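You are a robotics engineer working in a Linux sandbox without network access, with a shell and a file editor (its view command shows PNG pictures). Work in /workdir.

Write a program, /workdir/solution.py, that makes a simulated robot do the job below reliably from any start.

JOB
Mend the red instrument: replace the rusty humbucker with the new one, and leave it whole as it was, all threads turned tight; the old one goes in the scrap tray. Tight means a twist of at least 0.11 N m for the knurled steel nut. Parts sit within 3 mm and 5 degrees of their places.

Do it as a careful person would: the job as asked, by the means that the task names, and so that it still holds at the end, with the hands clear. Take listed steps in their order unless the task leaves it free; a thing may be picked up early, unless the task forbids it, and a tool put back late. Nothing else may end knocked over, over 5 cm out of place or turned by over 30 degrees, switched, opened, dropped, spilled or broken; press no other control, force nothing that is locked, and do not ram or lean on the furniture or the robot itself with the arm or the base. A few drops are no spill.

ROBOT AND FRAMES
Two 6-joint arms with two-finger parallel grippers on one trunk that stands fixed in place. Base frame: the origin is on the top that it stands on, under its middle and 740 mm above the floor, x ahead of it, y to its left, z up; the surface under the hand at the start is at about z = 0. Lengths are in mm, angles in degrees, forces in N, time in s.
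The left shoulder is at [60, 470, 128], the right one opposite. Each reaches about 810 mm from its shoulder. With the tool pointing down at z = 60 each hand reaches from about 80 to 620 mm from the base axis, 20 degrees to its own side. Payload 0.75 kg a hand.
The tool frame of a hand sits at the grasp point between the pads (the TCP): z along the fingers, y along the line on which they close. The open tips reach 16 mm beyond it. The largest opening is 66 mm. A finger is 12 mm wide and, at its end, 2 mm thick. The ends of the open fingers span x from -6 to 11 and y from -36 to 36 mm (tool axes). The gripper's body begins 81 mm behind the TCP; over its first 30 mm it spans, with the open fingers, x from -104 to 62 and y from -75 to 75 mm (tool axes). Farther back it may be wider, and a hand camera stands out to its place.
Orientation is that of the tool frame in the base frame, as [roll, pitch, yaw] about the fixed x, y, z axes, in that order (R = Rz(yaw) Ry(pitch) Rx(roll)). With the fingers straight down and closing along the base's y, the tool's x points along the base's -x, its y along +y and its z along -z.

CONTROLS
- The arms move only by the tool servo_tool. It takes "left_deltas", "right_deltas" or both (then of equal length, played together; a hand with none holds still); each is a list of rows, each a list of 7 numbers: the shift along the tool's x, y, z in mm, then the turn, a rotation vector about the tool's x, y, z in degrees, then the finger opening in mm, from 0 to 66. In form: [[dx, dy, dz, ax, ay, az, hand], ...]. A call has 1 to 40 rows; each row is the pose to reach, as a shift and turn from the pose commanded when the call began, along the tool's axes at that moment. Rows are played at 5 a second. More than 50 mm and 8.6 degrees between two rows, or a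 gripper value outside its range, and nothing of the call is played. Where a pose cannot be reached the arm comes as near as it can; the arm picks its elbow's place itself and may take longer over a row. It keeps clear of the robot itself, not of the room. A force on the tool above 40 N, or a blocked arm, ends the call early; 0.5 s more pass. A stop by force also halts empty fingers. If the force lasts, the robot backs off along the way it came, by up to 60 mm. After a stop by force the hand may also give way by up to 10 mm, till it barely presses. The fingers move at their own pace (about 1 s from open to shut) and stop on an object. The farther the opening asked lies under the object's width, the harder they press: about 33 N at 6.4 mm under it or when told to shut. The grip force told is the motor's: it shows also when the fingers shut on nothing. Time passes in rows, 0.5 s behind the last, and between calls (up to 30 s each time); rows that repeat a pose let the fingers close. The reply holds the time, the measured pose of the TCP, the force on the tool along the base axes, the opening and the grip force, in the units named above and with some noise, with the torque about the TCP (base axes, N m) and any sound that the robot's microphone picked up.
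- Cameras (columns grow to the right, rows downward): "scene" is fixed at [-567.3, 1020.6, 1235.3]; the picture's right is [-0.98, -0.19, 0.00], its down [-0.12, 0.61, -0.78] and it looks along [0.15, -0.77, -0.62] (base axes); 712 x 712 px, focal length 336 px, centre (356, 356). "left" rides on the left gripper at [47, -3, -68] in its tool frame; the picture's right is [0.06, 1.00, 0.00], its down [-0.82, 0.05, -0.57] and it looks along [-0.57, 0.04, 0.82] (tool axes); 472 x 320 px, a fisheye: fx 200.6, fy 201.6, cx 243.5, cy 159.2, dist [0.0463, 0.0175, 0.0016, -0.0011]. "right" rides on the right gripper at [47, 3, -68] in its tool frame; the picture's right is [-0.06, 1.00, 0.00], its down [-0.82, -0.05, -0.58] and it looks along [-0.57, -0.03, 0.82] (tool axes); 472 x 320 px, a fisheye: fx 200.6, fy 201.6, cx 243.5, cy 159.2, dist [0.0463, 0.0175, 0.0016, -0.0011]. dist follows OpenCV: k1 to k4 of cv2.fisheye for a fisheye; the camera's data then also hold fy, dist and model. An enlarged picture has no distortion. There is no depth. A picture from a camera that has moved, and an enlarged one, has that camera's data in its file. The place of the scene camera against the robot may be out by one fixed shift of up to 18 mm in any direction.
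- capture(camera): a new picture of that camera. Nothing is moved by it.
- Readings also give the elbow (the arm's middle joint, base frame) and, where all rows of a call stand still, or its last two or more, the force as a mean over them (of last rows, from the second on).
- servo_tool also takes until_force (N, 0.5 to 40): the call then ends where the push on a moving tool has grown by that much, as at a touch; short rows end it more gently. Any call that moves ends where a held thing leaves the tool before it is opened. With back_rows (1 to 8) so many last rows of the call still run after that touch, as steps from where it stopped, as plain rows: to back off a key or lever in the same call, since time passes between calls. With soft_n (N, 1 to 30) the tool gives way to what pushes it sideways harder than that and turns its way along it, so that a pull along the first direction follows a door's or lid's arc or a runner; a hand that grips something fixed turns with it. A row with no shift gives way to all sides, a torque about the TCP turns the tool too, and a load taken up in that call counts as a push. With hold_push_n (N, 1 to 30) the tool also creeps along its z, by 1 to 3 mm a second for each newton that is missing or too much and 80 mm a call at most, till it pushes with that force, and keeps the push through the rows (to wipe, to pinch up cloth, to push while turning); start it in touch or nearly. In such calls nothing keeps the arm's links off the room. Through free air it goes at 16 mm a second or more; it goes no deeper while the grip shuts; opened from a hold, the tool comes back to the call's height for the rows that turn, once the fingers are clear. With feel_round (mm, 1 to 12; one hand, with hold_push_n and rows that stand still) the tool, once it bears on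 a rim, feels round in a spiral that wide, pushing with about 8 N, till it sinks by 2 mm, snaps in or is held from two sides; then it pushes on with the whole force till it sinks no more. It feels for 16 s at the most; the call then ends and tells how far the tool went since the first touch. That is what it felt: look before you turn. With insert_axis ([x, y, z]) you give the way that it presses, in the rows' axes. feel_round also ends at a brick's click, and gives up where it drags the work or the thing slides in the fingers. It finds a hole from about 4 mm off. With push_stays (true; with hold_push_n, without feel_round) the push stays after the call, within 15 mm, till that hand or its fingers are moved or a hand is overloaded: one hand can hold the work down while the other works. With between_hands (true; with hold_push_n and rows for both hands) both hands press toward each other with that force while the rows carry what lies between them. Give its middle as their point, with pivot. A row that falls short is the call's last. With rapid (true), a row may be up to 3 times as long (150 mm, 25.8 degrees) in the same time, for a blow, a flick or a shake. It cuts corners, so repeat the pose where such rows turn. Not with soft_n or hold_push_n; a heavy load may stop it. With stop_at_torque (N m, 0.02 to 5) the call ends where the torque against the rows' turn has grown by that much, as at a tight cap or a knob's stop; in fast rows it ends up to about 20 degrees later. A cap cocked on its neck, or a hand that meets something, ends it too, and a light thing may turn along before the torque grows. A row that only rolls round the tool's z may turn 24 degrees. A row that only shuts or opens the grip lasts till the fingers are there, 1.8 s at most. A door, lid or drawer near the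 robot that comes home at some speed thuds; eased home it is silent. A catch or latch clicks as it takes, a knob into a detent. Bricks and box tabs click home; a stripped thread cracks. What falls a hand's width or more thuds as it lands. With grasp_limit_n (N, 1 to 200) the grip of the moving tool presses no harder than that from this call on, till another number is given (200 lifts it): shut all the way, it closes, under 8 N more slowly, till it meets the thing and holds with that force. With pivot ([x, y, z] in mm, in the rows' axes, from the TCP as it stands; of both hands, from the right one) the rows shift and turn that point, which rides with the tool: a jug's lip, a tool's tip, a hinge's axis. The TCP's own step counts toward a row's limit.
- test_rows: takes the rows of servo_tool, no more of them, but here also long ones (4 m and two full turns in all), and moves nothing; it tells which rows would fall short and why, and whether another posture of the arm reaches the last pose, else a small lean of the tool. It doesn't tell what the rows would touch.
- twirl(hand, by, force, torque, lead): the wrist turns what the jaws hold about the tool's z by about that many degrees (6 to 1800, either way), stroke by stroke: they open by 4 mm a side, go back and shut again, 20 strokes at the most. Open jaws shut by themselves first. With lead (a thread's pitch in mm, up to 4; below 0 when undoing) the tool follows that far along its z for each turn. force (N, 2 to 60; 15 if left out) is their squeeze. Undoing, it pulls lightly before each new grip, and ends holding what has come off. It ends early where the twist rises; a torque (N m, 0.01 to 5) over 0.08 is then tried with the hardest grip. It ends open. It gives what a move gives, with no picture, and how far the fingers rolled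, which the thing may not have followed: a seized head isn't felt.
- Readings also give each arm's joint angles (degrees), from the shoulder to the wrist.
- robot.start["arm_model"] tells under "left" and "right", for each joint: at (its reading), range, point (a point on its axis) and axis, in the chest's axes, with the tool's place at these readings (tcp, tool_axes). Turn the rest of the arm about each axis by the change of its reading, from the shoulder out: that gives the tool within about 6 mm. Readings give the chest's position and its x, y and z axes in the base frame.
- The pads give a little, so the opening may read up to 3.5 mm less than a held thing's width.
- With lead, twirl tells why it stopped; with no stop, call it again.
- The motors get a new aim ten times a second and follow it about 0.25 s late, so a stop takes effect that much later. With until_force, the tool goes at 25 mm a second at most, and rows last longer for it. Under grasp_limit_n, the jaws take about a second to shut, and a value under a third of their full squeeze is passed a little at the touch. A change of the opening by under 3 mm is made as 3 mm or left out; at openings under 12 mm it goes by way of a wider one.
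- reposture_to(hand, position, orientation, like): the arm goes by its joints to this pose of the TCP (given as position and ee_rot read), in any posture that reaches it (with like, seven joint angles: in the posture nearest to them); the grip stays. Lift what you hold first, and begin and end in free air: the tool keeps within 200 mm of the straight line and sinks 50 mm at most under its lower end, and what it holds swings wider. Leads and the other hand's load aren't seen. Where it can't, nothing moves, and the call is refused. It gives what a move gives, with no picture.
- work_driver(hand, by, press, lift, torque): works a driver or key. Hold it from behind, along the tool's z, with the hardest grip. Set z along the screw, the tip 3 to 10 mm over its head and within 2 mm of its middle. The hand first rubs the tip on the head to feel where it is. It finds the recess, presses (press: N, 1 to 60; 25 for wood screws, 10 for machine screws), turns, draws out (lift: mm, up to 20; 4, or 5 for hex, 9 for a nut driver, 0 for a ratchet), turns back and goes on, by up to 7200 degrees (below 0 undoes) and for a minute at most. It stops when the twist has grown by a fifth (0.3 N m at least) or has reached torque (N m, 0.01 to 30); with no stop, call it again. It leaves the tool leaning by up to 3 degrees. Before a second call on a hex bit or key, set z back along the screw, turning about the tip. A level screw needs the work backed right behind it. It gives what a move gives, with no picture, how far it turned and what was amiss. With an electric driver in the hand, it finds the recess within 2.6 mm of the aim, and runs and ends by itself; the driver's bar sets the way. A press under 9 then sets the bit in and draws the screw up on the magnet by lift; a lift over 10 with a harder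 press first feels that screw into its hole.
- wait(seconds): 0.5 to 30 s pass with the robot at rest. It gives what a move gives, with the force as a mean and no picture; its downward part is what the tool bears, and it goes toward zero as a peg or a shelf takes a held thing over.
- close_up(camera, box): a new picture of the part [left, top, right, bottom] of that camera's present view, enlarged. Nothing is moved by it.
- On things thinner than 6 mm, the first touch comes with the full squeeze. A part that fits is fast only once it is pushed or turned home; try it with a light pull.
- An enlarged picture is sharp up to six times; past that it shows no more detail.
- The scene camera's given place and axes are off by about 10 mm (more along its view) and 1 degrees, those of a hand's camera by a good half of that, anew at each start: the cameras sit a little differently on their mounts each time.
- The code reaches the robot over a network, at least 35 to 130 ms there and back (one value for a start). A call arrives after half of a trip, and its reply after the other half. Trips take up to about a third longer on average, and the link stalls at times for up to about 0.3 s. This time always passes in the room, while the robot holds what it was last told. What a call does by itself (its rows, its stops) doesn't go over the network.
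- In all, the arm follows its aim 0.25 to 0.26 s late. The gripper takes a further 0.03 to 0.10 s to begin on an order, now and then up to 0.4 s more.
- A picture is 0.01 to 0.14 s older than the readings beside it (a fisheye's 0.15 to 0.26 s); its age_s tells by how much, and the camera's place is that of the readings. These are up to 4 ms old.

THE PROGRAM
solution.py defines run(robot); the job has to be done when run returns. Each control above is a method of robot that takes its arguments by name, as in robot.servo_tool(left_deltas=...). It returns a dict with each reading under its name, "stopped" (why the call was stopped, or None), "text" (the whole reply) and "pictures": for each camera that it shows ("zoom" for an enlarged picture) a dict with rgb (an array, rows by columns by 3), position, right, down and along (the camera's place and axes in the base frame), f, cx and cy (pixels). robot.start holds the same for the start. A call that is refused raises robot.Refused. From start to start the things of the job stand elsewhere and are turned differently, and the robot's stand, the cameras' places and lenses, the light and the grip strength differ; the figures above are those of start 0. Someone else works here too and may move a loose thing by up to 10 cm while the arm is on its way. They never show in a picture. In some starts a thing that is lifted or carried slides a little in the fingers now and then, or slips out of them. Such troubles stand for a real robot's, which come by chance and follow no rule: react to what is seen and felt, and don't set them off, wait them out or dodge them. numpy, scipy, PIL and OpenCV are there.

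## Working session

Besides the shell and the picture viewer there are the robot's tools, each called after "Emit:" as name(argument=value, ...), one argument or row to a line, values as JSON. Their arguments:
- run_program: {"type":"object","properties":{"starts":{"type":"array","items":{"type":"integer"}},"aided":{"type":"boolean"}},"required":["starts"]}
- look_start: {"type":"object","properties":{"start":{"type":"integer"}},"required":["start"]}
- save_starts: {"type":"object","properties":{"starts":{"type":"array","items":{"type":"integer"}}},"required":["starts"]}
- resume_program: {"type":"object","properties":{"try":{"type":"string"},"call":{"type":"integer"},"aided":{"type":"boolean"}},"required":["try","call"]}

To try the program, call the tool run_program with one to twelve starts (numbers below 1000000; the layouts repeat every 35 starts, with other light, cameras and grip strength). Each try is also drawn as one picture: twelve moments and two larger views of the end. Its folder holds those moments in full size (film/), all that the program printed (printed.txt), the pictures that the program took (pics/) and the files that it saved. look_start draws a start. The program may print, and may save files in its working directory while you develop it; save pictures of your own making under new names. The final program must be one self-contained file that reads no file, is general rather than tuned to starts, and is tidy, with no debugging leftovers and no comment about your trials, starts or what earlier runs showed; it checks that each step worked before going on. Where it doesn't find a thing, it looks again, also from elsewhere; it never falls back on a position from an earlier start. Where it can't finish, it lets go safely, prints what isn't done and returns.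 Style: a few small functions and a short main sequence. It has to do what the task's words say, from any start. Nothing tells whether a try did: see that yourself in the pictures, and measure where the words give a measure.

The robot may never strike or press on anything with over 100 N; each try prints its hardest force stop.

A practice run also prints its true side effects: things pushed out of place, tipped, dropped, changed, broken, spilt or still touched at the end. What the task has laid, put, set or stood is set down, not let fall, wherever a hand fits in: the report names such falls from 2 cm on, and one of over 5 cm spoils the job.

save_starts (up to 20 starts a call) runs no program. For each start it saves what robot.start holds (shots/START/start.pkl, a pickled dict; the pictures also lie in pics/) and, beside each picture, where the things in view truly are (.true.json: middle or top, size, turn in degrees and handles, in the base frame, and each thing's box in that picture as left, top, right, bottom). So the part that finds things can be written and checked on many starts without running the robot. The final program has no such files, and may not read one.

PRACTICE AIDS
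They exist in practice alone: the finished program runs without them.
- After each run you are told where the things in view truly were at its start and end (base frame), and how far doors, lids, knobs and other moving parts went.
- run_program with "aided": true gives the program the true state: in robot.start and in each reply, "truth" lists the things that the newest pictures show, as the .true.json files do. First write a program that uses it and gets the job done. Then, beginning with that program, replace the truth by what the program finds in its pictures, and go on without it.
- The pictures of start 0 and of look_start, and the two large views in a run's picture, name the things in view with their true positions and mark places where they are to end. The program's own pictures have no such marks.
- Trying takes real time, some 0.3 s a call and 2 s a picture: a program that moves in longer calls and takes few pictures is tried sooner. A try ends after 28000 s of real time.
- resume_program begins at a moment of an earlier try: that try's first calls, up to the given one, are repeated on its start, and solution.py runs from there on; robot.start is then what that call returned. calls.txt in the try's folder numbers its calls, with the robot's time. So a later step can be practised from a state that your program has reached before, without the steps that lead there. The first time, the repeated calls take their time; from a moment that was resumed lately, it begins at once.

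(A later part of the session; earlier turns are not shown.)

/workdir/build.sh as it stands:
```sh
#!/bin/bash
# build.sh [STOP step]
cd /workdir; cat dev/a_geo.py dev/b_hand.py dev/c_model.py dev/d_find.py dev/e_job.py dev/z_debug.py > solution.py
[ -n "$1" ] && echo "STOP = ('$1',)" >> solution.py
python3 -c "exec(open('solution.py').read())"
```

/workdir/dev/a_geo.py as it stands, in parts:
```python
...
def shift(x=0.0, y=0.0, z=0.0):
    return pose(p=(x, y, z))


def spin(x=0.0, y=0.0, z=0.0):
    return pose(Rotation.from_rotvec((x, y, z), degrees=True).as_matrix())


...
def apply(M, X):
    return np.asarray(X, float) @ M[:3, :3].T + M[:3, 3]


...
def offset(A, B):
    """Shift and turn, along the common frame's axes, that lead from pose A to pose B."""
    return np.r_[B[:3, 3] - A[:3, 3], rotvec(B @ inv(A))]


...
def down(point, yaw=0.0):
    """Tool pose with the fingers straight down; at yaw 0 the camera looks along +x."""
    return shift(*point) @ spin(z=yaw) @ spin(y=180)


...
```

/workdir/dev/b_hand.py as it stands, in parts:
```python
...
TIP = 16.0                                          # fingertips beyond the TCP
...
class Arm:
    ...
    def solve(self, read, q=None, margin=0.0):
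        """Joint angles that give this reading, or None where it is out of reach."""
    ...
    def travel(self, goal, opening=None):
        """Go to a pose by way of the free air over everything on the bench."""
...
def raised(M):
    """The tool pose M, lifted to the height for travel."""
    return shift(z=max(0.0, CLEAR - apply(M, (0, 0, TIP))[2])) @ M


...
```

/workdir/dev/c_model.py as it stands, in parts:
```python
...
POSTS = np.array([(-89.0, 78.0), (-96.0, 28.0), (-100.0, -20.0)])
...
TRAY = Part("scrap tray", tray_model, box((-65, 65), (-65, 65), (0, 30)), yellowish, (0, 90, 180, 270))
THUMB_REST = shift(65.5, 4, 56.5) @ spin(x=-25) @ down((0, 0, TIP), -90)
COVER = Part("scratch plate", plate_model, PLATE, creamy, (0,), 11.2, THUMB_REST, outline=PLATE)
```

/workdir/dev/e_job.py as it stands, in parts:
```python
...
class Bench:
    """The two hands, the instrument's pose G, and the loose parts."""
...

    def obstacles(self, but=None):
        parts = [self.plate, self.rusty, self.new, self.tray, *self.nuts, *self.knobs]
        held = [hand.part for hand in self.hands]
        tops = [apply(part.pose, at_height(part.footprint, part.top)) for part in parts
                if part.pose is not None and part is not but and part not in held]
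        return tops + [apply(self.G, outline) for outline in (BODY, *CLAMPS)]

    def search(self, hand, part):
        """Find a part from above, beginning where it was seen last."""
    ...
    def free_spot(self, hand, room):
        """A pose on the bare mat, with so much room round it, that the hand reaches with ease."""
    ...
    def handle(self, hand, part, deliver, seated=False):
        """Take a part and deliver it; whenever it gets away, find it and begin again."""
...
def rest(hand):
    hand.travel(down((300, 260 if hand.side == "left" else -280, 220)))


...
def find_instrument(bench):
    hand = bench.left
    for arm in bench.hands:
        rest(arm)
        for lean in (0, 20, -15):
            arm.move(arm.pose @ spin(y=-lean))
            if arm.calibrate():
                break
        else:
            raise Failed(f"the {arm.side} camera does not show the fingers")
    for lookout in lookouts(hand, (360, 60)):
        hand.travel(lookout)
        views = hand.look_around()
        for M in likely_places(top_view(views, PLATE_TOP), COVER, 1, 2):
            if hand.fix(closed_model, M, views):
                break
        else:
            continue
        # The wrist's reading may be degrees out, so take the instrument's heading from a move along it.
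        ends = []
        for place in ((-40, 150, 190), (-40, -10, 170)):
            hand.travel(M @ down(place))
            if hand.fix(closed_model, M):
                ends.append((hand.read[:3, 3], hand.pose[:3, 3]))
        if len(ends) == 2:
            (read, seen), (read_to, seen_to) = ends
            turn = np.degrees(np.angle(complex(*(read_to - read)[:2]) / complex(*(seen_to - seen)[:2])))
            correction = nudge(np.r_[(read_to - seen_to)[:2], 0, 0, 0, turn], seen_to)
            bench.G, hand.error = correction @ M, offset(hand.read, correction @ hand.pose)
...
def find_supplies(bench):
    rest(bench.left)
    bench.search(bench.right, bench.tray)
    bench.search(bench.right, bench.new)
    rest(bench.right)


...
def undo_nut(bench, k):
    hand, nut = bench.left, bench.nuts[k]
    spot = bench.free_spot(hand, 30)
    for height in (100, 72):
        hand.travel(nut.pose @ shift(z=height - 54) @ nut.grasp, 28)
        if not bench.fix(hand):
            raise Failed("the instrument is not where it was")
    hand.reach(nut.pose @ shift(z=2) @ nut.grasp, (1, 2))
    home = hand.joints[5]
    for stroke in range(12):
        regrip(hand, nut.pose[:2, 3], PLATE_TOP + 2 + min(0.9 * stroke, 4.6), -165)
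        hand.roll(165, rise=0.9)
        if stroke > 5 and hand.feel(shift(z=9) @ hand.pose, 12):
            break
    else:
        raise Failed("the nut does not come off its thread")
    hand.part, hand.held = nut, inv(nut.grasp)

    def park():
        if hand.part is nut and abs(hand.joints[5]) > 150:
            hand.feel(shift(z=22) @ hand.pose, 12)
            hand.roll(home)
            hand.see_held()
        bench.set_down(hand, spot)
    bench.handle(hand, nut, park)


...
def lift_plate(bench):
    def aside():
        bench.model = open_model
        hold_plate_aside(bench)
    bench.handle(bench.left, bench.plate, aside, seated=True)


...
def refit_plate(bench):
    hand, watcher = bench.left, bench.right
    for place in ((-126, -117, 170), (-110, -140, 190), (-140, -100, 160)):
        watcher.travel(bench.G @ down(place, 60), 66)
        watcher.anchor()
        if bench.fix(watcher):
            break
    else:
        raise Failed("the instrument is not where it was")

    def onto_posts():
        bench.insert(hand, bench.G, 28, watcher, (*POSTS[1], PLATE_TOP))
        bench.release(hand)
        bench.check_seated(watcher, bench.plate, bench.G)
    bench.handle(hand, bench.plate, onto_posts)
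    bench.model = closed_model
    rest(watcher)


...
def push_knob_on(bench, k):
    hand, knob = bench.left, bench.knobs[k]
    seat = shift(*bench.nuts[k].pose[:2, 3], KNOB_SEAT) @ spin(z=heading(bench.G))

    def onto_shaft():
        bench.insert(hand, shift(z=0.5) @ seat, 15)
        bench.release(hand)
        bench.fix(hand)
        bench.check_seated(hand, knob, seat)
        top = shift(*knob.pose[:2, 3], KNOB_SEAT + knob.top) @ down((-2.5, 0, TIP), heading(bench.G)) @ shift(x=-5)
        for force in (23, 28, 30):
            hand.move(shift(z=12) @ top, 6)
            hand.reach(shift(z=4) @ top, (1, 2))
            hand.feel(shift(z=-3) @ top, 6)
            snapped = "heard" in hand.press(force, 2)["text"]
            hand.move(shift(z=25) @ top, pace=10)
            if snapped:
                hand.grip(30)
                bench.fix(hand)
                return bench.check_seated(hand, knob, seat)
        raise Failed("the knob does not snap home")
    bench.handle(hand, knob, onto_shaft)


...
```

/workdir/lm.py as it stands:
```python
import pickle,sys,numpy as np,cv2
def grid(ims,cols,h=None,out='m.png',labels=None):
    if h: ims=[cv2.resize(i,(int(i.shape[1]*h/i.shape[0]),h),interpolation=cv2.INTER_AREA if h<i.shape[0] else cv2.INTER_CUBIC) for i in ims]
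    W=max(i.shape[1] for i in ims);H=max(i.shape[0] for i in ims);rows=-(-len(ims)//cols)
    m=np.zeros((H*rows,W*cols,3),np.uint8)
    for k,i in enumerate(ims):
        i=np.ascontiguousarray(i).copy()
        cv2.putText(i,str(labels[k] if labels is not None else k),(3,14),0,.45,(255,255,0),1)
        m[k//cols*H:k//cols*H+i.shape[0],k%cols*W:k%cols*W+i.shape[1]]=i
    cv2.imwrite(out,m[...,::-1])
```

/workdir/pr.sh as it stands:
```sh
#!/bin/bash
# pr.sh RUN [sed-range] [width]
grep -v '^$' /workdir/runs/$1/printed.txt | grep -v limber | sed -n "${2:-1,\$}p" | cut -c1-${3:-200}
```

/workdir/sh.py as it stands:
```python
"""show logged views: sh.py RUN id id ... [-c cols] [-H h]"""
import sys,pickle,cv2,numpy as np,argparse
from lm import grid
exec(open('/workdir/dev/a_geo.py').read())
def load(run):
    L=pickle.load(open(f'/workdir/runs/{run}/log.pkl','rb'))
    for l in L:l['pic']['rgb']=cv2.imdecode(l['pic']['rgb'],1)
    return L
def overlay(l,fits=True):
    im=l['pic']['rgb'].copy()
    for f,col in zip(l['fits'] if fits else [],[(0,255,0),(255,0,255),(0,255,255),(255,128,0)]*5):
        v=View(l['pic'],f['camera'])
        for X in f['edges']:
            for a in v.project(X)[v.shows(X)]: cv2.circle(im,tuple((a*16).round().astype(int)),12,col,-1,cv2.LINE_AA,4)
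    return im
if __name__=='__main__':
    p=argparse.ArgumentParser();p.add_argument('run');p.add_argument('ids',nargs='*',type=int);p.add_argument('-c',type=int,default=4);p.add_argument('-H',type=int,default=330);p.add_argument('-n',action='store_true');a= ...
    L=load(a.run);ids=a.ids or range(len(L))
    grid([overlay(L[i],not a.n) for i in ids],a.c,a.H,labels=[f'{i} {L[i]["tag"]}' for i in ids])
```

```bash
cd /workdir && cat > mock.py <<'E'
import pickle,types
src=''.join(open(f'/workdir/dev/{n}.py').read() for n in ('a_geo','b_hand','c_model','d_find','e_job'))
exec(src)
np.set_printoptions(precision=1,suppress=True,linewidth=200)
def mock(n):
    s=pickle.load(open(f'/workdir/shots/{n}/start.pkl','rb'))
    return types.SimpleNamespace(start=s)
E
cat > t5.py <<'E'
exec(open('mock.py').read())
b=Bench(mock(31));h=b.left
print(h.limits)
q0=h.solve(down((300,100,150)))
for gy in (-12.6,-62.6):
  G=shift(365.4,gy,0)
  for lean in (25,32,40):
    for y in (4,10):
      g=G@shift(65.5,y,56.5)@spin(x=-lean)@down((0,0,TIP),-90)
      print(gy,lean,y,[h.solve(M,q0) for M in (g,raised(g),g@shift(z=-60))])
  for p in POSTS:
      g=G@down((*p,70));print(p,[h.solve(M,q0) for M in (g,raised(g),shift(z=64)@g)])
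E
python3 t5.py
```

```text
[[-175.  175.]
 [-104.   70.]
 [   2.  178.]
 [-175.  175.]
 [-105.  126.]
 [-175.  175.]]
-12.6 25 4 [array([ 46.3,  41.4,  60.5,  19.5,  61. , -50.7]), array([ 46.3,  39.4,  51.8,  18. ,  71.1, -47. ]), array([ 44.3,  34.9,  61.6,  19.2,  66.7, -50.7])]
-12.6 25 10 [array([ 45.8,  40.3,  62.4,  19.8,  60.3, -51.5]), array([ 45.8,  38.2,  54. ,  18.2,  70.3, -47.8]), array([ 43.9,  33.9,  63.3,  19.4,  66.2, -51.5])]
-12.6 32 4 [array([ 44.5,  38.4,  68.5,  28.2,  53.1, -58.7]), array([ 44.5,  35.3,  61.4,  25.3,  62.1, -53.3]), array([ 41.9,  30.9,  71.5,  27.6,  58.2, -58.9])]
-12.6 32 10 [array([ 44. ,  37.5,  70.1,  28.6,  52.7, -59.6]), array([ 44. ,  34.3,  63.2,  25.6,  61.6, -54.2]), array([ 41.4,  30.1,  72.9,  28. ,  57.9, -59.7])]
-12.6 40 4 [array([ 42.5,  36.2,  75.9,  40.9,  46.3, -70.8]), array([ 42.5,  32.2,  70.2,  35.9,  53.9, -63. ]), array([ 39.1,  28.2,  80.6,  39.9,  50.9, -71.2])]
-12.6 40 10 [array([ 42. ,  35.5,  77.3,  41.4,  46.2, -71.9]), array([ 42. ,  31.4,  71.7,  36.3,  53.7, -64. ]), array([ 38.6,  27.5,  81.8,  40.3,  50.9, -72.1])]
[-89.  78.] [array([61.9, 24.5, 86.3,  0. , 69.2, 61.8]), array([61.9, 21. , 78.7,  0. , 80.2, 61.8]), array([61.9, 21.1, 79. ,  0. , 79.9, 61.8])]
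[-96.  28.] [array([65.3, 32.5, 72.9,  0. , 74.7, 65.2]), array([65.3, 30. , 64.3,  0. , 85.7, 65.2]), array([65.3, 30. , 64.7,  0. , 85.4, 65.2])]
[-100.  -20.] [array([67.8, 42.2, 55.5,  0. , 82.3, 67.7]), array([67.8, 41.6, 44. ,  0. , 94.4, 67.7]), array([67.8, 41.6, 44.4,  0. , 94. , 67.7])]
-62.6 25 4 [array([ 49.7,  52.3,  40. ,  17. ,  69. , -43.8]), array([ 49.7,  55.6,  21.4,  15.9,  83.7, -39.4]), array([ 48. ,  45.1,  43.1,  17.1,  73.4, -44.3])]
-62.6 25 10 [array([ 49.3,  50.7,  43.2,  17.3,  67.7, -44.7]), array([ 49.3,  52.1,  28.3,  16.2,  80.6, -40.7]), array([ 47.6,  43.6,  45.9,  17.4,  72.3, -45.1])]
-62.6 32 4 [array([ 48.2,  47.1,  52.4,  24.6,  58.1, -50.8]), array([ 48.2,  45.7,  42.8,  22.3,  68.2, -45.9]), array([ 45.9,  38.9,  57.5,  24.7,  61.8, -51.8])]
-62.6 32 10 [array([ 47.8,  45.9,  54.6,  25. ,  57.3, -51.8]), array([ 47.8,  44.2,  45.6,  22.7,  67.1, -46.9]), array([ 45.5,  37.8,  59.4,  25.1,  61.2, -52.6])]
-62.6 40 4 [array([ 46.5,  43.6,  62.4,  36. ,  48.8, -61.7]), array([ 46.5,  40.5,  55.7,  31.9,  57. , -54.9]), array([ 43.5,  34.8,  69.3,  36.2,  52.1, -63.2])]
-62.6 40 10 [array([ 46. ,  42.6,  64.2,  36.6,  48.4, -62.8]), array([ 46. ,  39.3,  57.7,  32.4,  56.4, -55.9]), array([ 43. ,  33.9,  70.8,  36.7,  51.9, -64.2])]
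[-89.  78.] [array([64.6, 33.1, 71.8,  0. , 75.1, 64.5]), array([64.6, 30.7, 63.2,  0. , 86.2, 64.5]), array([64.6, 30.7, 63.5,  0. , 85.8, 64.5])]
[-96.  28.] [array([67.5, 43.1, 53.9,  0. , 83. , 67.4]), array([67.5, 42.8, 41.8,  0. , 95.4, 67.4]), array([67.5, 42.8, 42.3,  0. , 95. , 67.4])]
[-100.  -20.] [None, None, None]
```

```bash
cd /workdir && python3 - <<'E'
import re
p='dev/e_job.py';s=open(p).read()
s=s.replace("for place in ((-40, 150, 190), (-40, -10, 170)):","for place in ((-90, 170, 170), (-90, 40, 150)):")
s=s.replace('''    def obstacles(self, but=None):''','''    def hand_for(self, post):
        """The left hand, or the right one where the post is too far for it; the other is kept away."""
        far = norm(apply(self.G, (*POSTS[post], 0))[:2] - self.left.pivots[1, :2]) > 560
        hand, other = self.hands[::-1] if far else self.hands
        rest(other)
        return hand

    def obstacles(self, but=None):''')
s=s.replace('''    hand = bench.left
    spot = bench.free_spot(hand, 30)
    bench.handle(hand, bench.knobs[k]''','''    hand = bench.hand_for(k)
    spot = bench.free_spot(hand, 30)
    bench.handle(hand, bench.knobs[k]''')
s=s.replace("hand, nut = bench.left, bench.nuts[k]","hand, nut = bench.hand_for(k), bench.nuts[k]")
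s=s.replace("hand, knob = bench.left, bench.knobs[k]","hand, knob = bench.hand_for(k), bench.knobs[k]")
s=s.replace('''    hand.travel(down((300, 260 if hand.side == "left" else -280, 220)))''','''    goal = down((300, 260 if hand.side == "left" else -280, 220))
    if norm(offset(hand.pose, goal)) > 30:
        hand.travel(goal)''')
s=s.replace('''    bench.search(bench.right, bench.new)
    rest(bench.right)
''','''    bench.search(bench.right, bench.new)
''')
s=s.replace('''    bench.handle(bench.left, bench.plate, aside, seated=True)''','''    rest(bench.right)
    bench.handle(bench.left, bench.plate, aside, seated=True)''')
s=s.replace('''    bench.model = closed_model
    rest(watcher)
''','''    bench.model = closed_model
''')
open(p,'w').write(s)
p='dev/c_model.py';s=open(p).read()
s=s.replace("shift(65.5, 4, 56.5) @ spin(x=-25)","shift(65.5, 4, 56.5) @ spin(x=-30)")
open(p,'w').write(s)
E
./build.sh
```

```text
(no output)
```

Emit:
run_program(
  starts=[0,3],
  aided=true,
)

```text
start 0: the program ran to its end; ended at 95 s after 106 calls; force stops 0; side effects: none; picture: runs/040_start0/film.png
truly, at the start (base frame, mm): new humbucker middle [169.0, -265.0, 14.0], turned 145.0 degrees; scratch plate middle [349.0, 17.0, 58.0], turned -90.0 degrees; knurled steel nut middle [277.0, 65.0, 56.0], turned -90.0 degrees; dome knob middle [277.0, 65.0, 71.0], turned -90.0 degrees; rusty humbucker middle [366.0, -13.0, 50.0], turned -90.0 degrees; scrap tray top [319.0, -349.0, 4.0], turned -81.0 degrees; bass neck middle [415.0, 566.0, 13.0], turned -90.0 degrees; scrap tray middle [319.0, -349.0, 15.0], turned -81.0 degrees; bass tuner middle [204.0, 440.0, 28.0], turned -88.0 degrees; bass tuner middle [201.0, 555.0, 28.0], turned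 -94.0 degrees; bass tuner middle [202.0, 325.0, 28.0], turned -92.0 degrees; folded teal t-shirt middle [324.0, -648.0, 31.0], turned -89.0 degrees; folded teal t-shirt middle [327.0, -644.0, 10.0], turned -91.0 degrees; bass tuner middle [204.0, 670.0, 28.0], turned -87.0 degrees; leaflet middle [606.0, 757.0, 133.0], turned -90.0 degrees; leaflet middle [616.0, -102.0, 133.0], turned -93.0 degrees
truly, at the end (base frame, mm): new humbucker middle [169.0, -265.0, 14.0], turned 145.0 degrees; scratch plate middle [349.0, 17.0, 58.0], turned -90.0 degrees; knurled steel nut middle [277.0, 65.0, 56.0], turned -90.0 degrees; dome knob middle [277.0, 65.0, 71.0], turned -90.0 degrees; rusty humbucker middle [366.0, -13.0, 50.0], turned -90.0 degrees; scrap tray top [319.0, -349.0, 4.0], turned -81.0 degrees; scrap tray middle [319.0, -349.0, 15.0], turned -81.0 degrees; bass tuner middle [202.0, 325.0, 28.0], turned -92.0 degrees; bass tuner middle [204.0, 440.0, 28.0], turned -88.0 degrees; folded teal t-shirt middle [324.0, -648.0, 31.0], turned -89.0 degrees; folded teal t-shirt middle [327.0, -644.0, 10.0], turned -91.0 degrees; bass neck middle [415.0, 566.0, 13.0], turned -90.0 degrees; leaflet middle [616.0, -102.0, 133.0], turned -93.0 degrees; bass tuner middle [201.0, 555.0, 28.0], turned -94.0 degrees

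start 3: the program ran to its end; ended at 397 s after 285 calls; force stops 0; side effects: none; picture: runs/040_start3/film.png
truly, at the start (base frame, mm): new humbucker middle [237.0, -276.0, 14.0], turned 84.0 degrees; scratch plate middle [349.0, 17.0, 58.0], turned -90.0 degrees; knurled steel nut middle [277.0, 65.0, 56.0], turned -90.0 degrees; knurled steel nut middle [270.0, 15.0, 56.0], turned -90.0 degrees; knurled steel nut middle [266.0, -33.0, 56.0], turned -90.0 degrees; dome knob middle [277.0, 65.0, 71.0], turned -90.0 degrees; dome knob middle [270.0, 15.0, 71.0], turned -90.0 degrees; rusty humbucker middle [366.0, -13.0, 50.0], turned -90.0 degrees; scrap tray top [375.0, -360.0, 4.0], turned -89.0 degrees; scrap tray middle [375.0, -360.0, 15.0], turned -89.0 degrees; leaflet middle [620.0, -174.0, 133.0], turned -87.0 degrees; bass tuner middle [202.0, 325.0, 28.0], turned -92.0 degrees
truly, at the end (base frame, mm): new humbucker middle [237.0, -276.0, 14.0], turned 84.0 degrees; scratch plate middle [349.0, 17.0, 58.0], turned -90.0 degrees; knurled steel nut middle [208.0, 182.0, 4.0], turned -59.0 degrees; knurled steel nut middle [266.0, -33.0, 56.0], turned -90.0 degrees; dome knob middle [248.0, 178.0, 9.0], turned -88.0 degrees; dome knob middle [232.0, 144.0, 9.0], turned -88.0 degrees; rusty humbucker middle [366.0, -13.0, 50.0], turned -90.0 degrees; scrap tray top [375.0, -360.0, 4.0], turned -89.0 degrees; scrap tray middle [375.0, -360.0, 15.0], turned -89.0 degrees; leaflet middle [620.0, -174.0, 133.0], turned -87.0 degrees; bass tuner middle [202.0, 325.0, 28.0], turned -92.0 degrees; folded teal t-shirt middle [324.0, -648.0, 31.0], turned -89.0 degrees; folded teal t-shirt middle [327.0, -644.0, 10.0], turned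 -91.0 degrees
```

```bash
cd /workdir && ./pr.sh 040_start0 '18,200' 170 | grep -v 'l travel'; echo; ./pr.sh 040_start3 '18,400' 170 | grep -v 'travel' | head -150
```

```text
   fit closed_model #[4, 5] share 0.95 d [-19.26  -1.03   2.79] [ 0.46 -3.94  1.84]
 > fix True [19.04  0.38 -4.11 -0.46  3.94 -1.84]
   fit closed_model #[6, 7] share 0.92 d [ 2.59  3.19 -3.82] [ 1.2  -0.   -0.52]
 > fix True [16.49 -2.75 -0.23 -1.68  3.92 -1.36]
   fit closed_model #[8, 9] share 0.97 d [-2.74 -2.3  -0.12] [-0.49 -0.34  0.67]
 > fix True [19.25 -0.49 -0.11 -1.17  4.28 -2.01]
== supplies call 41
 > tune left sag [ 0.05 -0.57 -0.65 -0.06  0.12  0.09] friction [0.11 0.62 0.43 0.21 0.22 0.24]
  r travel [ 260. -260.  200.] miss [ 0.1  0.8 -1.5] [-0.2  0.   0.2] gap 65.5 c49 
  r travel [ 260. -260.  200.] miss [-0.4 -0.2  0.1] [ 0.1  0.  -0.1] gap 65.5 c50 
   fit closed_model #[10, 11] share 0.84 d [-1.39 11.59  2.93] [2.64 0.73 2.06]
 > fix True [  1.   -11.76  -2.38  -2.64  -0.73  -2.06]
   fit tray_model #[12] share 0.90 d [ 5.13 -2.93 -8.02] [ 0.23 -0.34 -1.84]
 > search scrap tray [ 317.2 -358.9   -8.     8.2]
  r travel [ 260. -260.  200.] miss [ 0.7 -0.8 -1.1] [-0.2  0.1 -0.2] gap 65.5 c54 
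   fit closed_model #[13, 14] share 0.85 d [-0.38  0.28  0.06] [ 0.01 -0.21 -0.11]
 > fix True [  1.38 -12.04  -2.44  -2.66  -0.53  -1.94]
   fit new_model #[15] share 0.24 d [ 7.84  2.79 -3.45] [ 0.72 -0.87 -1.53]
   fit new_model #[16] share 0.22 d [-0.68 -2.54 -2.85] [-0.08  0.97  7.71]
   fit new_model #[17] share 0.15 d [-11.46  -4.29  -1.02] [-2.   -0.84 -3.14]
   fit new_model #[18] share 0.19 d [9.82 6.88 6.65] [-1.08  0.95 -2.  ]
   fit new_model #[19] share 0.13 d [-3.83  8.5  -4.55] [ 0.04 -1.24 -0.92]
  r travel [ 240. -300.  200.] miss [ 0.3  1.7 -1. ] [-0.2 -0.1  0.2] gap 65.5 c62 
  r travel [ 240. -300.  200.] miss [-0.6  0.1  1.2] [ 0.  -0.2  0.2] gap 65.5 c63 
   fit closed_model #[20, 21] share 0.72 d [-1.85 -1.62 -0.29] [-0.51  0.82  0.38]
 > fix True [  3.24 -10.44  -2.11  -2.14  -1.33  -2.35]
   fit new_model #[22] share 0.23 d [ 7.51 -4.24  5.28] [  1.89  -0.18 -11.37]
   fit new_model #[23] share 0.39 d [-0.94 -2.5  -0.49] [-0.02  0.1  -1.9 ]
   fit new_model #[24] share 0.17 d [7.63 2.48 5.53] [ 0.06 -0.43  8.59]
   fit new_model #[25] share 0.12 d [-5.2  -4.31 -7.73] [ 1.02  0.24 -1.01]
   fit new_model #[26] share 0.25 d [ 4.51 -2.79 10.05] [ 4.48 -0.68 -0.02]
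  r travel [ 370. -220.  200.] miss [-1.3  1.2  3.4] [ 0.3 -0.2 -0.1] gap 65.5 c71 
  r travel [ 370. -220.  200.] miss [-0.4  0.2  1.8] [ 0.4 -0.4 -0.1] gap 65.5 c72 
   fit closed_model #[27, 28] share 1.00 d [5.94 2.29 0.39] [ 0.75 -1.64 -0.58]
 > fix True [ -2.69 -12.79  -2.3   -2.92   0.28  -1.72]
   fit new_model #[29] share 0.26 d [-4.14 -0.74 -5.01] [ -0.68   0.13 -10.06]
   fit new_model #[30] share 0.19 d [-12.75   4.82  -2.81] [ 0.55 -2.29 -2.17]
   fit new_model #[31] share 0.16 d [ 4.38 -3.36 -5.3 ] [0.56 1.2  6.24]
   fit new_model #[32] share 0.22 d [-8.43  7.77 -8.84] [ 0.53 -0.17 -0.84]
   fit new_model #[33] share 0.10 d [-12.64   2.53  -4.13] [ 0.93 -1.36 -1.54]
  r travel [ 240. -130.  200.] miss [ 2.  -1.4  5.3] [ 0.7 -0.6  0. ] gap 65.5 c80 
  r travel [ 240. -130.  200.] miss [ 1.2 -0.8  3.1] [ 0.6 -0.2  0. ] gap 65.5 c81 
   fit closed_model #[34, 35] share 0.95 d [-8.69 -2.27 -0.22] [-0.46  1.68  0.42]
 > fix True [  6.01 -10.59  -1.8   -2.44  -1.38  -2.18]
   fit new_model #[36] share 0.09 d [4.47 2.18 1.12] [-0.89 -0.88  7.39]
   fit new_model #[37] share 0.12 d [ -7.39   8.8  -12.54] [-1.   -0.33 -1.59]
   fit new_model #[38] share 0.14 d [ -5.41   7.36 -11.82] [ 0.29 -0.33 -1.55]
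   fit new_model #[39] share 0.15 d [ 0.29  2.58 -0.13] [0.18 0.52 0.01]
   fit new_model #[40] share 0.19 d [-2.42 -4.44  6.33] [-1.16 -2.73 -6.34]
  r travel [ 260. -390.  200.] miss [ 0.9  0.6 -1. ] [0.1 0.4 0.1] gap 65.5 c89 
  r travel [ 260. -390.  200.] miss [0.3 0.3 0.8] [ 0.1 -0.2  0. ] gap 65.5 c90 
   fit closed_model #[41, 42] share 0.86 d [12.07 -0.24  1.63] [ 0.01 -2.19 -0.41]
 > fix True [ -6.12 -10.43  -2.98  -2.48   0.81  -1.73]
   fit new_model #[43] share 0.21 d [11.59  0.6   8.22] [  1.13   0.35 -11.07]
   fit new_model #[44] share 0.16 d [-8.88 -0.76 -6.44] [-0.24 -0.9  -2.18]
   fit new_model #[45] share 0.00 d [0. 0. 0.] [ 0.  0. -0.]
   fit new_model #[46] share 0.15 d [-8.55 -2.16 -6.6 ] [-0.01 -0.94 -2.  ]
   fit new_model #[47] share 0.10 d [-2.33 13.04 -2.22] [-0.6   0.35 -1.9 ]
  r travel [ 370. -390.  200.] miss [-0.3 -1.4  3.5] [ 0.2 -0.4 -0.2] gap 65.5 c98 
  r travel [ 370. -390.  200.] miss [-0.7 -1.8  0.7] [-0.  -0.4 -0.2] gap 65.5 c99 
   fit closed_model #[48, 49] share 0.83 d [ 5.08 -1.28  0.57] [-0.29 -0.12  0.44]
 > fix True [-11.19  -9.11  -3.52  -2.19   0.94  -2.16]
   fit new_model #[50] share 0.25 d [4.25 2.21 4.98] [  0.03  -0.46 -11.96]
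   fit new_model #[51] share 0.18 d [-12.74  -0.66  -2.53] [ 0.48 -0.68 -2.74]
   fit new_model #[52] share 0.08 d [-12.79  -2.63  -5.14] [-0.08 -0.69 -2.27]
   fit new_model #[53] share 0.00 d [0. 0. 0.] [ 0.  0. -0.]
   fit new_model #[54] share 0.00 d [0. 0. 0.] [0. 0. 0.]
FAILED supplies the new humbucker is nowhere to be seen || 3.27 times; it has an f, cx and cy of its own ['run', 'find_supplies', 'g', 'search']
. . . . . 

   fit closed_model #[4, 5] share 0.95 d [-10.37  -2.97   2.54] [ 2.53 -3.76 -3.13]
 > fix True [10.    3.4  -3.35 -2.53  3.76  3.13]
   fit closed_model #[6, 7] share 0.95 d [ 2.03  3.03 -2.75] [-0.24  0.16 -0.88]
 > fix True [ 8.01  0.33 -0.62 -2.33  3.58  4.01]
   fit closed_model #[8, 9] share 0.97 d [-1.97 -0.8  -0.69] [-1.21 -0.16  0.58]
 > fix True [ 9.99  1.09  0.09 -1.1   3.71  3.47]
== supplies call 41
 > tune left sag [ 0.08 -0.6  -0.5  -0.   -0.03 -0.01] friction [0.12 0.62 0.43 0.17 0.29 0.27]
   fit closed_model #[10, 11] share 0.90 d [ 6.18  0.62 -0.11] [-2.46 -2.32  3.46]
 > fix True [-6.2  -0.26  0.34  2.46  2.32 -3.46]
   fit tray_model #[12] share 0.68 d [ 5.52 -0.58 -2.59] [-0.51  1.04 -0.36]
 > search scrap tray [ 375.3 -364.7   -2.6   -0.4]
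   fit closed_model #[13, 14] share 0.89 d [-0.12  0.7   0.02] [-0.11 -0.02  0.09]
 > fix True [-6.08 -0.96  0.33  2.57  2.33 -3.56]
   fit new_model #[15] share 0.18 d [ 0.32 -0.62  1.37] [-0.47 -0.42  0.  ]
   fit new_model #[16] share 0.27 d [ 1.34  1.02 10.81] [-0.5  -0.1  -0.26]
   fit new_model #[17] share 0.34 d [ 4.58  5.14 -3.  ] [ 0.04 -2.02 -0.42]
   fit new_model #[18] share 0.75 d [ 2.45 -0.04  2.18] [ 0.75  0.26 -7.29]
 > search new humbucker [ 244.4 -277.9    2.2   -7.3]
== pull0 call 60
   fit closed_model #[19, 20] share 0.91 d [ 0.54 -2.85  4.5 ] [ 0.79  0.03 -0.63]
 > fix True [-0.57  2.78 -4.45 -1.88  3.7   3.17]
 > free_spot [250.  176.    0.   -0.9]
 > tune left sag [ 0.02 -1.04 -0.53  0.07  0.12  0.03] friction [0.1  0.77 0.43 0.12 0.26 0.14]
   fit closed_model #[21, 22] share 0.98 d [ 0.04  1.97 -4.29] [-0.05  0.21  0.36]
 > fix True [-0.64  0.81 -0.16 -1.83  3.5   2.81]
   fit knob_model #[23] share 0.96 d [ 0.28 -0.06 -0.61] [ 0.21 -0.63  0.  ]
   fit closed_model #[24, 25] share 0.99 d [-0.7  -0.27 -0.48] [ 0.01  0.03 -0.61]
 > fix True [ 0.06  1.08  0.32 -1.86  3.45  3.42]
   fit knob_model #[26] share 0.85 d [-0.08 -0.04  0.47] [ 0.22 -0.05  0.  ]
  l feel [279.7  62.7  81.9] miss [ 0.3  0.  -0.2] [ 0.1  0.1 -0.1] gap 34.0 c82 
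  l grip at [279.2  62.3  81.8] j6 60.9 F [-0.3, 0.1, -1.0] Tz -0.01 gap 20.1 c83 
  l take [279.2  62.3 111.8] miss [-0.1 -0.5  1.5] [-0.3 -0.2 -0.1] gap 20.1 c84 heard: pop
   fit knob_model #[27] share 0.87 d [-0.45 -0.22  0.23] [-0.39  0.2  -0.  ]
 > see_held True [-0.31  0.05 -0.47  0.26  0.27 -0.05]
  l rise [278.9  62.9 136. ] miss [-0.  -0.4  0.8] [ 0. -0.  0.] gap 20.1 c86 
 > tune left sag [ 0.08 -0.81 -0.44 -0.01 -0.07  0.14] friction [0.09 0.66 0.42 0.21 0.25 0.14]
  l feel [249.6 175.9  -0.5] miss [ -0.9   0.8 -20.4] [ 0.1  0.4 -0.1] gap 20.1 c95 stopped in row 11 (left hand): the force on the tool changed by as much as was asked; 
  l feel [249.6 175.9  -0.5] miss [ -0.5   0.4 -20.7] [ 0.1  0.2 -0.5] gap 20.1 c97 stopped in row 3 (left hand): the force on the tool changed by as much as was asked; t
  l grip at [250.1 175.3  20.3] j6 59.8 F [-0.7, 1.7, -0.2] Tz -0.02 gap 30.9 c98 
  l release [249.6 175.1  60.3] miss [0.4 0.7 0.2] [ 0.3 -0.1 -0.3] gap 30.9 c99 
   fit knob_model #[28] share 0.96 d [ 0.77  0.69 -0.5 ] [0.29 0.07 0.  ]
== pull1 call 100
   fit closed_model #[29, 30] share 0.90 d [ 0.82 -1.53  4.75] [ 0.05 -0.27  0.3 ]
 > fix True [-0.77  2.61 -4.43 -1.89  3.73  3.12]
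 > free_spot [234.  140.    0.   -0.9]
 > tune left sag [ 0.04 -1.17 -0.62  0.02  0.2   0.07] friction [0.09 0.9  0.6  0.16 0.18 0.19]
   fit closed_model #[31, 32] share 0.95 d [-0.9   2.23 -4.67] [-0.9  -0.13  0.6 ]
 > fix True [ 0.11  0.3   0.2  -0.96  3.84  2.55]
   fit knob_model #[33] share 0.97 d [ 0.42 -0.44 -0.56] [ 0.86 -0.33  0.  ]
   fit closed_model #[34, 35] share 0.89 d [-0.25 -0.66 -0.14] [ 0.07  0.05 -0.61]
 > fix True [ 0.36  0.96  0.34 -1.05  3.79  3.17]
   fit knob_model #[36] share 0.89 d [-0.07 -0.04  0.22] [ 0.07 -0.22 -0.  ]
  l feel [272.   12.4  81.7] miss [ 0.5 -0.7  0.4] [-0.1 -0.1 -0.2] gap 34.0 c119 
  l grip at [271.3  11.7  80.7] j6 64.4 F [1.0, -2.2, 0.0] Tz 0.0 gap 20.1 c120 
  l take [271.3  11.7 110.7] miss [ 0.1  0.9 -0.1] [-0.   0.1 -0.3] gap 20.1 c121 heard: pop
   fit knob_model #[37] share 0.83 d [-0.02 -0.58 -0.13] [-0.23  0.23  0.  ]
 > see_held True [-1.07  0.12 -1.27  0.04  0.37  0.19]
  l rise [270.8  10.8 136. ] miss [0.  0.1 4.9] [-0.5 -0.2 -0.1] gap 20.1 c123 
 > tune left sag [-0.05 -0.85 -0.4   0.09 -0.04 -0.  ] friction [0.09 0.66 0.43 0.2  0.22 0.14]
  l feel [232.8 139.9  -1.3] miss [ -0.8  -1.5 -20.6] [-0.5  0.1 -0.2] gap 20.1 c132 stopped in row 11 (left hand): the force on the tool changed by as much as was asked;
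  l feel [232.8 139.9  -1.3] miss [ -0.7  -0.9 -20.5] [-0.3  0.1 -0.3] gap 20.1 c134 stopped in row 3 (left hand): the force on the tool changed by as much as was asked; 
  l grip at [233.6 140.8  19.3] j6 64.5 F [-1.1, 0.6, -1.4] Tz -0.02 gap 30.9 c135 
  l release [233.2 140.5  59.3] miss [ 0.3 -0.7  0.3] [ 0.2 -0.  -0.1] gap 30.9 c136 
   fit knob_model #[38] share 0.94 d [0.19 1.2  0.05] [ 0.51 -0.1   0.  ]
== undo0 call 137
  l rise [232.4 141.3 136. ] miss [-0.5  0.2 -0.8] [0.1 0.  0.1] gap 30.9 c138 
   fit closed_model #[39, 40] share 0.90 d [ 0.91 -1.61  4.85] [ 0.82  0.14 -0.01]
 > fix True [-0.54  2.51 -4.53 -1.88  3.68  3.14]
 > free_spot [210.  180.    0.   -0.9]
   fit closed_model #[41, 42] share 0.99 d [-0.35  1.67 -4.98] [-0.11  0.44 -0.1 ]
 > fix True [-0.22  0.83  0.45 -1.79  3.23  3.24]
   fit closed_model #[43, 44] share 0.96 d [-0.78  0.09 -1.12] [-0.36 -0.27 -0.43]
 > fix True [ 0.56  0.73  1.56 -1.43  3.49  3.68]
  l feel [279.6  62.9  72. ] miss [-0.6 -0.   2.3] [-0.1 -0.1 -0.2] gap 27.9 c151 
  l reach [279.6  62.8  72. ] miss [-1.4 -0.5  0.5] [0.  0.2 0.3] gap 27.9 c152 
  l reach [279.7  62.4  71.5] miss [-0.9 -0.3 -0. ] [ 0.1 -0.   0.1] gap 27.9 c153 
  l reach [279.6  62.8  72. ] miss [-0.1  0.5 -0.1] [ 0.3 -0.1 -0.3] gap 27.9 c154 
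  l grip at [280.   61.9  72.1] j6 60.3 F [1.1, -1.9, 0.3] Tz -0.02 gap 27.9 c155 
  l roll at [280.5  62.3  72.2] j6 -164.7 F [-1.4, 1.6, 0.5] Tz -0.01 gap 27.9 c156 
  l feel [279.6  62.9  70. ] miss [-1.1  1.  -1.4] [ 0.  -0.2  0.2] gap 27.9 c157 
  l reach [280.1  63.1  70. ] miss [-0.3 -0.1  0.5] [0.1 0.  0. ] gap 27.9 c158 
  l grip at [279.4  62.1  69.6] j6 -164.8 F [-1.9, 1.5, -0.4] Tz 0.0 gap 16.3 c159 
  l roll at [279.7  62.3  70.2] j6 164.6 F [-2.3, 3.1, -2.0] Tz -0.02 gap 16.0 c160 
  l grip at [279.8  62.   70.4] j6 164.8 F [1.1, -4.1, 0.8] Tz 0.03 gap 28.2 c161 
  l roll at [280.3  63.4  70.7] j6 -164.4 F [-1.1, 2.4, -1.5] Tz 0.04 gap 28.2 c162 
  l grip at [279.6  62.   70.6] j6 -164.6 F [0.1, -2.2, -0.3] Tz -0.04 gap 16.0 c163 
  l roll at [279.7  62.   71.3] j6 164.6 F [2.8, -5.0, 1.7] Tz 0.01 gap 15.6 c164 
  l grip at [279.7  62.   71.3] j6 164.8 F [0.0, 0.2, -0.5] Tz 0.0 gap 27.9 c165 
  l roll at [279.5  63.1  71.8] j6 -164.8 F [-0.9, 2.2, 0.0] Tz -0.03 gap 27.9 c166 
  l grip at [279.8  62.   71.6] j6 -164.8 F [1.6, -4.0, -0.4] Tz -0.01 gap 16.0 c167 
  l roll at [279.7  61.8  72.4] j6 164.5 F [1.6, -2.1, -0.5] Tz 0.01 gap 15.6 c168 
  l grip at [279.5  62.1  72.4] j6 164.6 F [0.1, 0.5, -1.3] Tz -0.03 gap 27.9 c169 
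  l roll at [280.5  62.4  72.5] j6 -164.3 F [-0.7, -1.3, -0.6] Tz 0.01 gap 27.9 c170 
  l grip at [279.5  62.4  72.4] j6 -164.6 F [-2.0, 3.6, 0.4] Tz -0.03 gap 16.0 c171 
  l roll at [279.9  62.   73.2] j6 164.5 F [0.6, 0.1, 0.6] Tz -0.07 gap 16.0 c172 
  l grip at [280.4  62.5  73.4] j6 164.9 F [0.9, 0.3, 0.3] Tz -0.01 gap 27.9 c173 
  l roll at [280.5  62.2  73.5] j6 -164.4 F [1.2, -2.8, 0.7] Tz 0.04 gap 27.9 c174 
  l grip at [279.9  61.9  73.4] j6 -164.7 F [-1.5, 2.8, -0.4] Tz -0.03 gap 16.0 c175 
  l roll at [279.9  61.9  74.1] j6 164.6 F [-1.4, 0.3, -0.4] Tz 0.01 gap 16.0 c176 
  l grip at [279.7  62.3  74.2] j6 165.0 F [-2.4, 2.5, -1.8] Tz 0.0 gap 27.9 c177 
  l roll at [280.1  62.4  74.4] j6 -164.8 F [-0.1, 0.3, 0.2] Tz 0.0 gap 27.9 c178 
  l grip at [279.7  62.2  74.4] j6 -165.0 F [0.8, -2.3, 0.3] Tz -0.02 gap 16.3 c179 
  l roll at [279.6  62.2  75.4] j6 164.6 F [-1.6, 1.8, -1.4] Tz -0.02 gap 16.0 c180 
  l grip at [280.   62.9  75.2] j6 164.9 F [0.6, -1.0, -0.3] Tz 0.0 gap 28.2 c181 
  l roll at [280.6  62.4  75.4] j6 -164.7 F [-0.4, 0.6, -0.5] Tz 0.02 gap 28.2 c182 
  l grip at [279.6  62.   75.5] j6 -164.9 F [-1.9, 3.1, 0.4] Tz -0.05 gap 16.3 c183 
  l roll at [279.5  62.2  76. ] j6 164.7 F [-0.6, 1.6, -0.8] Tz -0.01 gap 16.3 c184 
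  l feel [279.5  62.2  85. ] miss [-0.1 -0.3  2.9] [-0.6 -0.2 -0.3] gap 16.3 c185 
  l feel [279.6  62.5 104.1] miss [0.  0.3 2.6] [-0.2 -0.1  0. ] gap 16.3 c186 
  l roll at [279.9  62.  101.9] j6 60.6 F [-0.8, 0.1, -1.0] Tz 0.01 gap 16.3 c187 
   fit nut_model #[45] share 0.83 d [ 0.62  0.31 -0.68] [ 0.31 -0.26 -0.  ]
 > see_held True [-1.08  0.13  0.3  -0.21 -0.2  -0.1 ]
  l rise [279.4  62.2 136. ] miss [-0.4 -0.5  2.8] [-0.2 -0.1 -0.2] gap 16.3 c189 
  l feel [209.  180.   -1.7] miss [ -0.8   0.6 -20.5] [ 0.1 -0.1  0.3] gap 16.3 c193 stopped in row 11 (left hand): the force on the tool changed by as much as was asked;
  l feel [209.  180.   -1.7] miss [ -1.2   1.2 -20.6] [0.2 0.2 0.3] gap 16.3 c195 stopped in row 3 (left hand): the force on the tool changed by as much as was asked; the
  l grip at [210.3 178.5  19. ] j6 63.1 F [-1.5, 2.1, -0.8] Tz -0.03 gap 27.2 c196 
  l release [210.3 178.8  59. ] miss [-0.3  0.8  0.2] [ 0.3  0.1 -0.1] gap 27.2 c197 
   fit nut_model #[46] share 0.64 d [0.2  0.74 0.19] [ 1.12  2.07 -0.  ]
== undo1 call 198
  l rise [210.2 178.2 136. ] miss [-0.4 -0.3 -0.7] [ 0.  -0.   0.1] gap 27.2 c199 
   fit closed_model #[47, 48] share 0.90 d [ 1.34 -1.84  5.99] [ 0.48 -0.2   0.49]
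 > fix True [-0.79  2.53 -4.44 -1.88  3.71  3.18]
 > free_spot [294.  156.    0.   -0.9]
 > tune left sag [ 0.01 -1.05 -0.6   0.03 -0.02  0.05] friction [0.09 0.81 0.39 0.17 0.34 0.21]
   fit closed_model #[49, 50] share 0.92 d [-0.48  1.21 -6.13] [-0.45  0.04  0.43]
 > fix True [-0.32  1.27  1.69 -1.42  3.66  2.76]
   fit closed_model #[51, 52] share 0.91 d [-0.55 -0.35  1.02] [-0.06 -0.01 -0.41]
 > fix True [ 0.23  1.62  0.66 -1.37  3.67  3.18]
  l feel [271.8  13.   72. ] miss [-0.   0.6  0.8] [ 0.1  0.1 -0. ] gap 27.2 c217 
  l grip at [271.8  12.5  71. ] j6 63.7 F [0.0, -1.0, 0.6] Tz 0.01 gap 27.2 c218 
  l roll at [272.   12.7  70. ] j6 -164.6 F [-1.2, 2.8, 0.2] Tz -0.01 gap 27.2 c219 
  l grip at [271.8  12.6  70. ] j6 -165.0 F [-2.1, 5.2, 0.3] Tz -0.02 gap 16.0 c220 
  l roll at [271.6  12.8  70.6] j6 164.4 F [-0.8, 2.5, 0.2] Tz -0.04 gap 16.0 c221 
  l grip at [271.3  12.4  70.5] j6 164.5 F [0.8, -2.1, 1.2] Tz -0.02 gap 27.9 c222 
  l roll at [272.   12.2  71.2] j6 -164.6 F [1.3, -1.5, 0.6] Tz 0.01 gap 27.9 c223 
  l grip at [272.1  12.3  71.2] j6 -164.8 F [-1.4, 3.5, -1.0] Tz -0.03 gap 15.6 c224 
  l roll at [271.9  12.2  71.7] j6 164.6 F [-0.6, 1.1, -0.1] Tz 0.01 gap 15.6 c225 
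  l grip at [271.6  12.3  71.8] j6 164.8 F [-1.6, 5.5, -0.8] Tz 0.01 gap 27.5 c226 
  l roll at [271.9  11.8  70.7] j6 -164.6 F [-0.6, 1.2, -0.6] Tz -0.04 gap 27.5 c227 
  l grip at [271.6  12.7  70.8] j6 -165.0 F [-1.2, 4.5, -0.5] Tz 0.0 gap 16.0 c228 
  l roll at [271.7  12.8  71.3] j6 164.5 F [-1.9, 2.5, 1.3] Tz -0.03 gap 16.0 c229 
  l grip at [271.3  12.7  71.3] j6 164.6 F [-0.1, 2.5, 0.6] Tz -0.01 gap 27.9 c230 
  l roll at [271.9  11.4  72.3] j6 -164.8 F [1.9, -4.9, 1.1] Tz 0.0 gap 27.9 c231 
  l feel [271.8  13.   72.7] miss [ 0.4 -0.2  0.8] [ 0.  -0.3  0.1] gap 27.9 c232 
  l grip at [271.3  13.   72. ] j6 -164.8 F [2.0, -4.5, 1.3] Tz 0.03 gap 16.0 c233 
  l roll at [271.7  13.   72.7] j6 164.6 F [1.4, -2.1, -0.1] Tz -0.07 gap 16.0 c234 
  l grip at [271.3  12.8  72.6] j6 164.7 F [1.3, -0.9, 0.5] Tz 0.0 gap 27.9 c235 
  l roll at [271.4  13.2  72.5] j6 -164.7 F [2.2, -3.2, 0.9] Tz -0.01 gap 27.9 c236 
  l grip at [271.3  13.1  72.4] j6 -164.9 F [1.2, -0.5, -0.1] Tz 0.03 gap 16.3 c237 
```

```bash
cd /workdir && ./pr.sh 040_start3 '18,400' 200 | tail -32; rm -f m.png; python3 sh.py 040_start0 10 11 15 16 17 20 21 23 -H 300
```

```text
  l feel [271.7  12.1  83.5] miss [ 0.  -0.4  2.8] [-0.4 -0.2 -0.1] gap 16.3 c247 
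  l feel [271.7  12.5 102.7] miss [ 0.4 -1.1  1.5] [-0.1 -0.  -0.1] gap 16.3 c248 
  l roll at [271.3  13.  102.7] j6 63.8 F [1.7, -0.8, -0.9] Tz 0.01 gap 16.3 c249 
   fit nut_model #[53] share 0.96 d [ 0.55  0.27 -0.3 ] [ 0.62  0.33 -0.  ]
 > see_held True [-0.98  0.15 -0.51 -0.57  0.38 -0.03]
  l rise [270.9  13.2 136. ] miss [ 0.1 -1.3  8.4] [-0.9 -0.4  0.1] gap 16.3 c251 
  l travel [292.9 156.  136. ] miss [-0.3  2.2 -2.2] [ 0.7  0.4 -0.2] gap 16.3 c252 
 > tune left sag [ 0.05 -0.84 -0.45  0.02  0.04  0.01] friction [0.11 0.62 0.34 0.13 0.32 0.18]
  l travel [292.9 156.   47.5] miss [-0.2  1.1 -0.5] [0.2 0.2 0. ] gap 16.3 c258 
  l feel [292.9 156.   -2.5] miss [  0.8   0.9 -19.8] [0.3 0.  0. ] gap 16.3 c260 stopped in row 11 (left hand): the force on the tool changed by as much as was asked; the commanded pose now lies on t
  l feel [292.9 156.   -2.5] miss [  0.6   0.4 -19.8] [ 0.1  0.1 -0.1] gap 16.3 c262 stopped in row 3 (left hand): the force on the tool changed by as much as was asked; the commanded pose now lies on
  l grip at [291.9 155.6  17.4] j6 54.3 F [0.5, 0.1, 0.0] Tz 0.02 gap 27.5 c263 
  l release [291.7 156.1  57.4] miss [ 1.2 -1.7  1.3] [-0.3 -0.3 -0.1] gap 27.5 c264 
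   fit nut_model #[54] share 0.74 d [0.19 1.32 0.06] [-0.02  1.22 -0.  ]
== undo2 call 265
  l rise [290.3 157.6 136. ] miss [ 0.4 -0.3  0.5] [ 0.1  0.  -0. ] gap 27.5 c266 
  l travel [250.4 175.4 200. ] miss [ 0.8 -0.8 -2.5] [ 0.4 -0.1 -0.3] gap 27.5 c267 
  l travel [250.4 175.4 200. ] miss [ 0.4  0.3 -0.9] [ 0.1 -0.   0.3] gap 27.5 c268 
   fit closed_model #[55, 56] share 0.91 d [ 1.19 -1.08  5.48] [ 0.46 -0.01  0.03]
 > fix True [-0.96  2.66 -4.82 -1.83  3.69  3.14]
 > free_spot [214.  218.    0.   -0.9]
  l travel [267.  -34.9 136. ] miss [ 0.6 -0.3  2.2] [-0.4 -0.2  0.3] gap 27.5 c272 
 > tune left sag [ 0.09 -1.4  -0.41 -0.01  0.04  0.23] friction [0.09 0.8  0.38 0.12 0.24 0.2 ]
  l travel [267.  -34.9 116. ] miss [-0.6  0.6  0.2] [-0.1 -0.  -0.2] gap 27.5 c278 
   fit closed_model #[57, 58] share 0.84 d [ 4.24  1.69 -1.18] [-1.08  6.41 -0.22]
 > fix True [-5.29  0.94 -4.16 -0.93 -2.75  3.28]
  l travel [267.  -34.9  88. ] miss [ 1.2 -0.1 -0.2] [ 0.1  0.1 -0.2] gap 27.5 c281 
   fit closed_model #[59, 60] share 0.86 d [-3.39  1.22 -2.38] [-0.97 -1.23 -0.35]
 > fix True [-1.84 -0.31 -1.88  0.08 -1.54  3.62]
  l feel [267.  -34.9  72. ] miss [ -1.8  -0.4 -19. ] [-1.1 -0.9 -0.2] gap 27.5 c285 stopped in row 4 (left hand): the force on the tool changed by as much as was asked; the commanded pose now lies on
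FAILED undo2 the left hand met something on its way ||  ['run', 'undo_nut', 'reach']
. . . . . 
```

View /workdir/m.png

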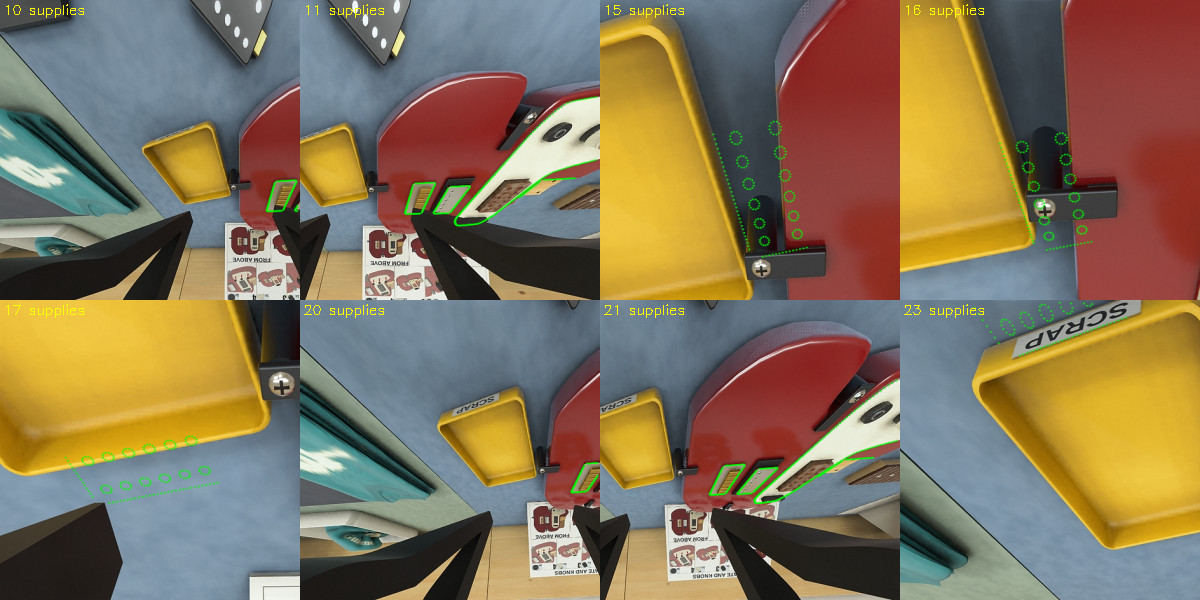

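```bash
cd /workdir && rm -f m.png; python3 sh.py 040_start3 57 58 59 60 -H 400 -c 4
```

```text
(no output)
```

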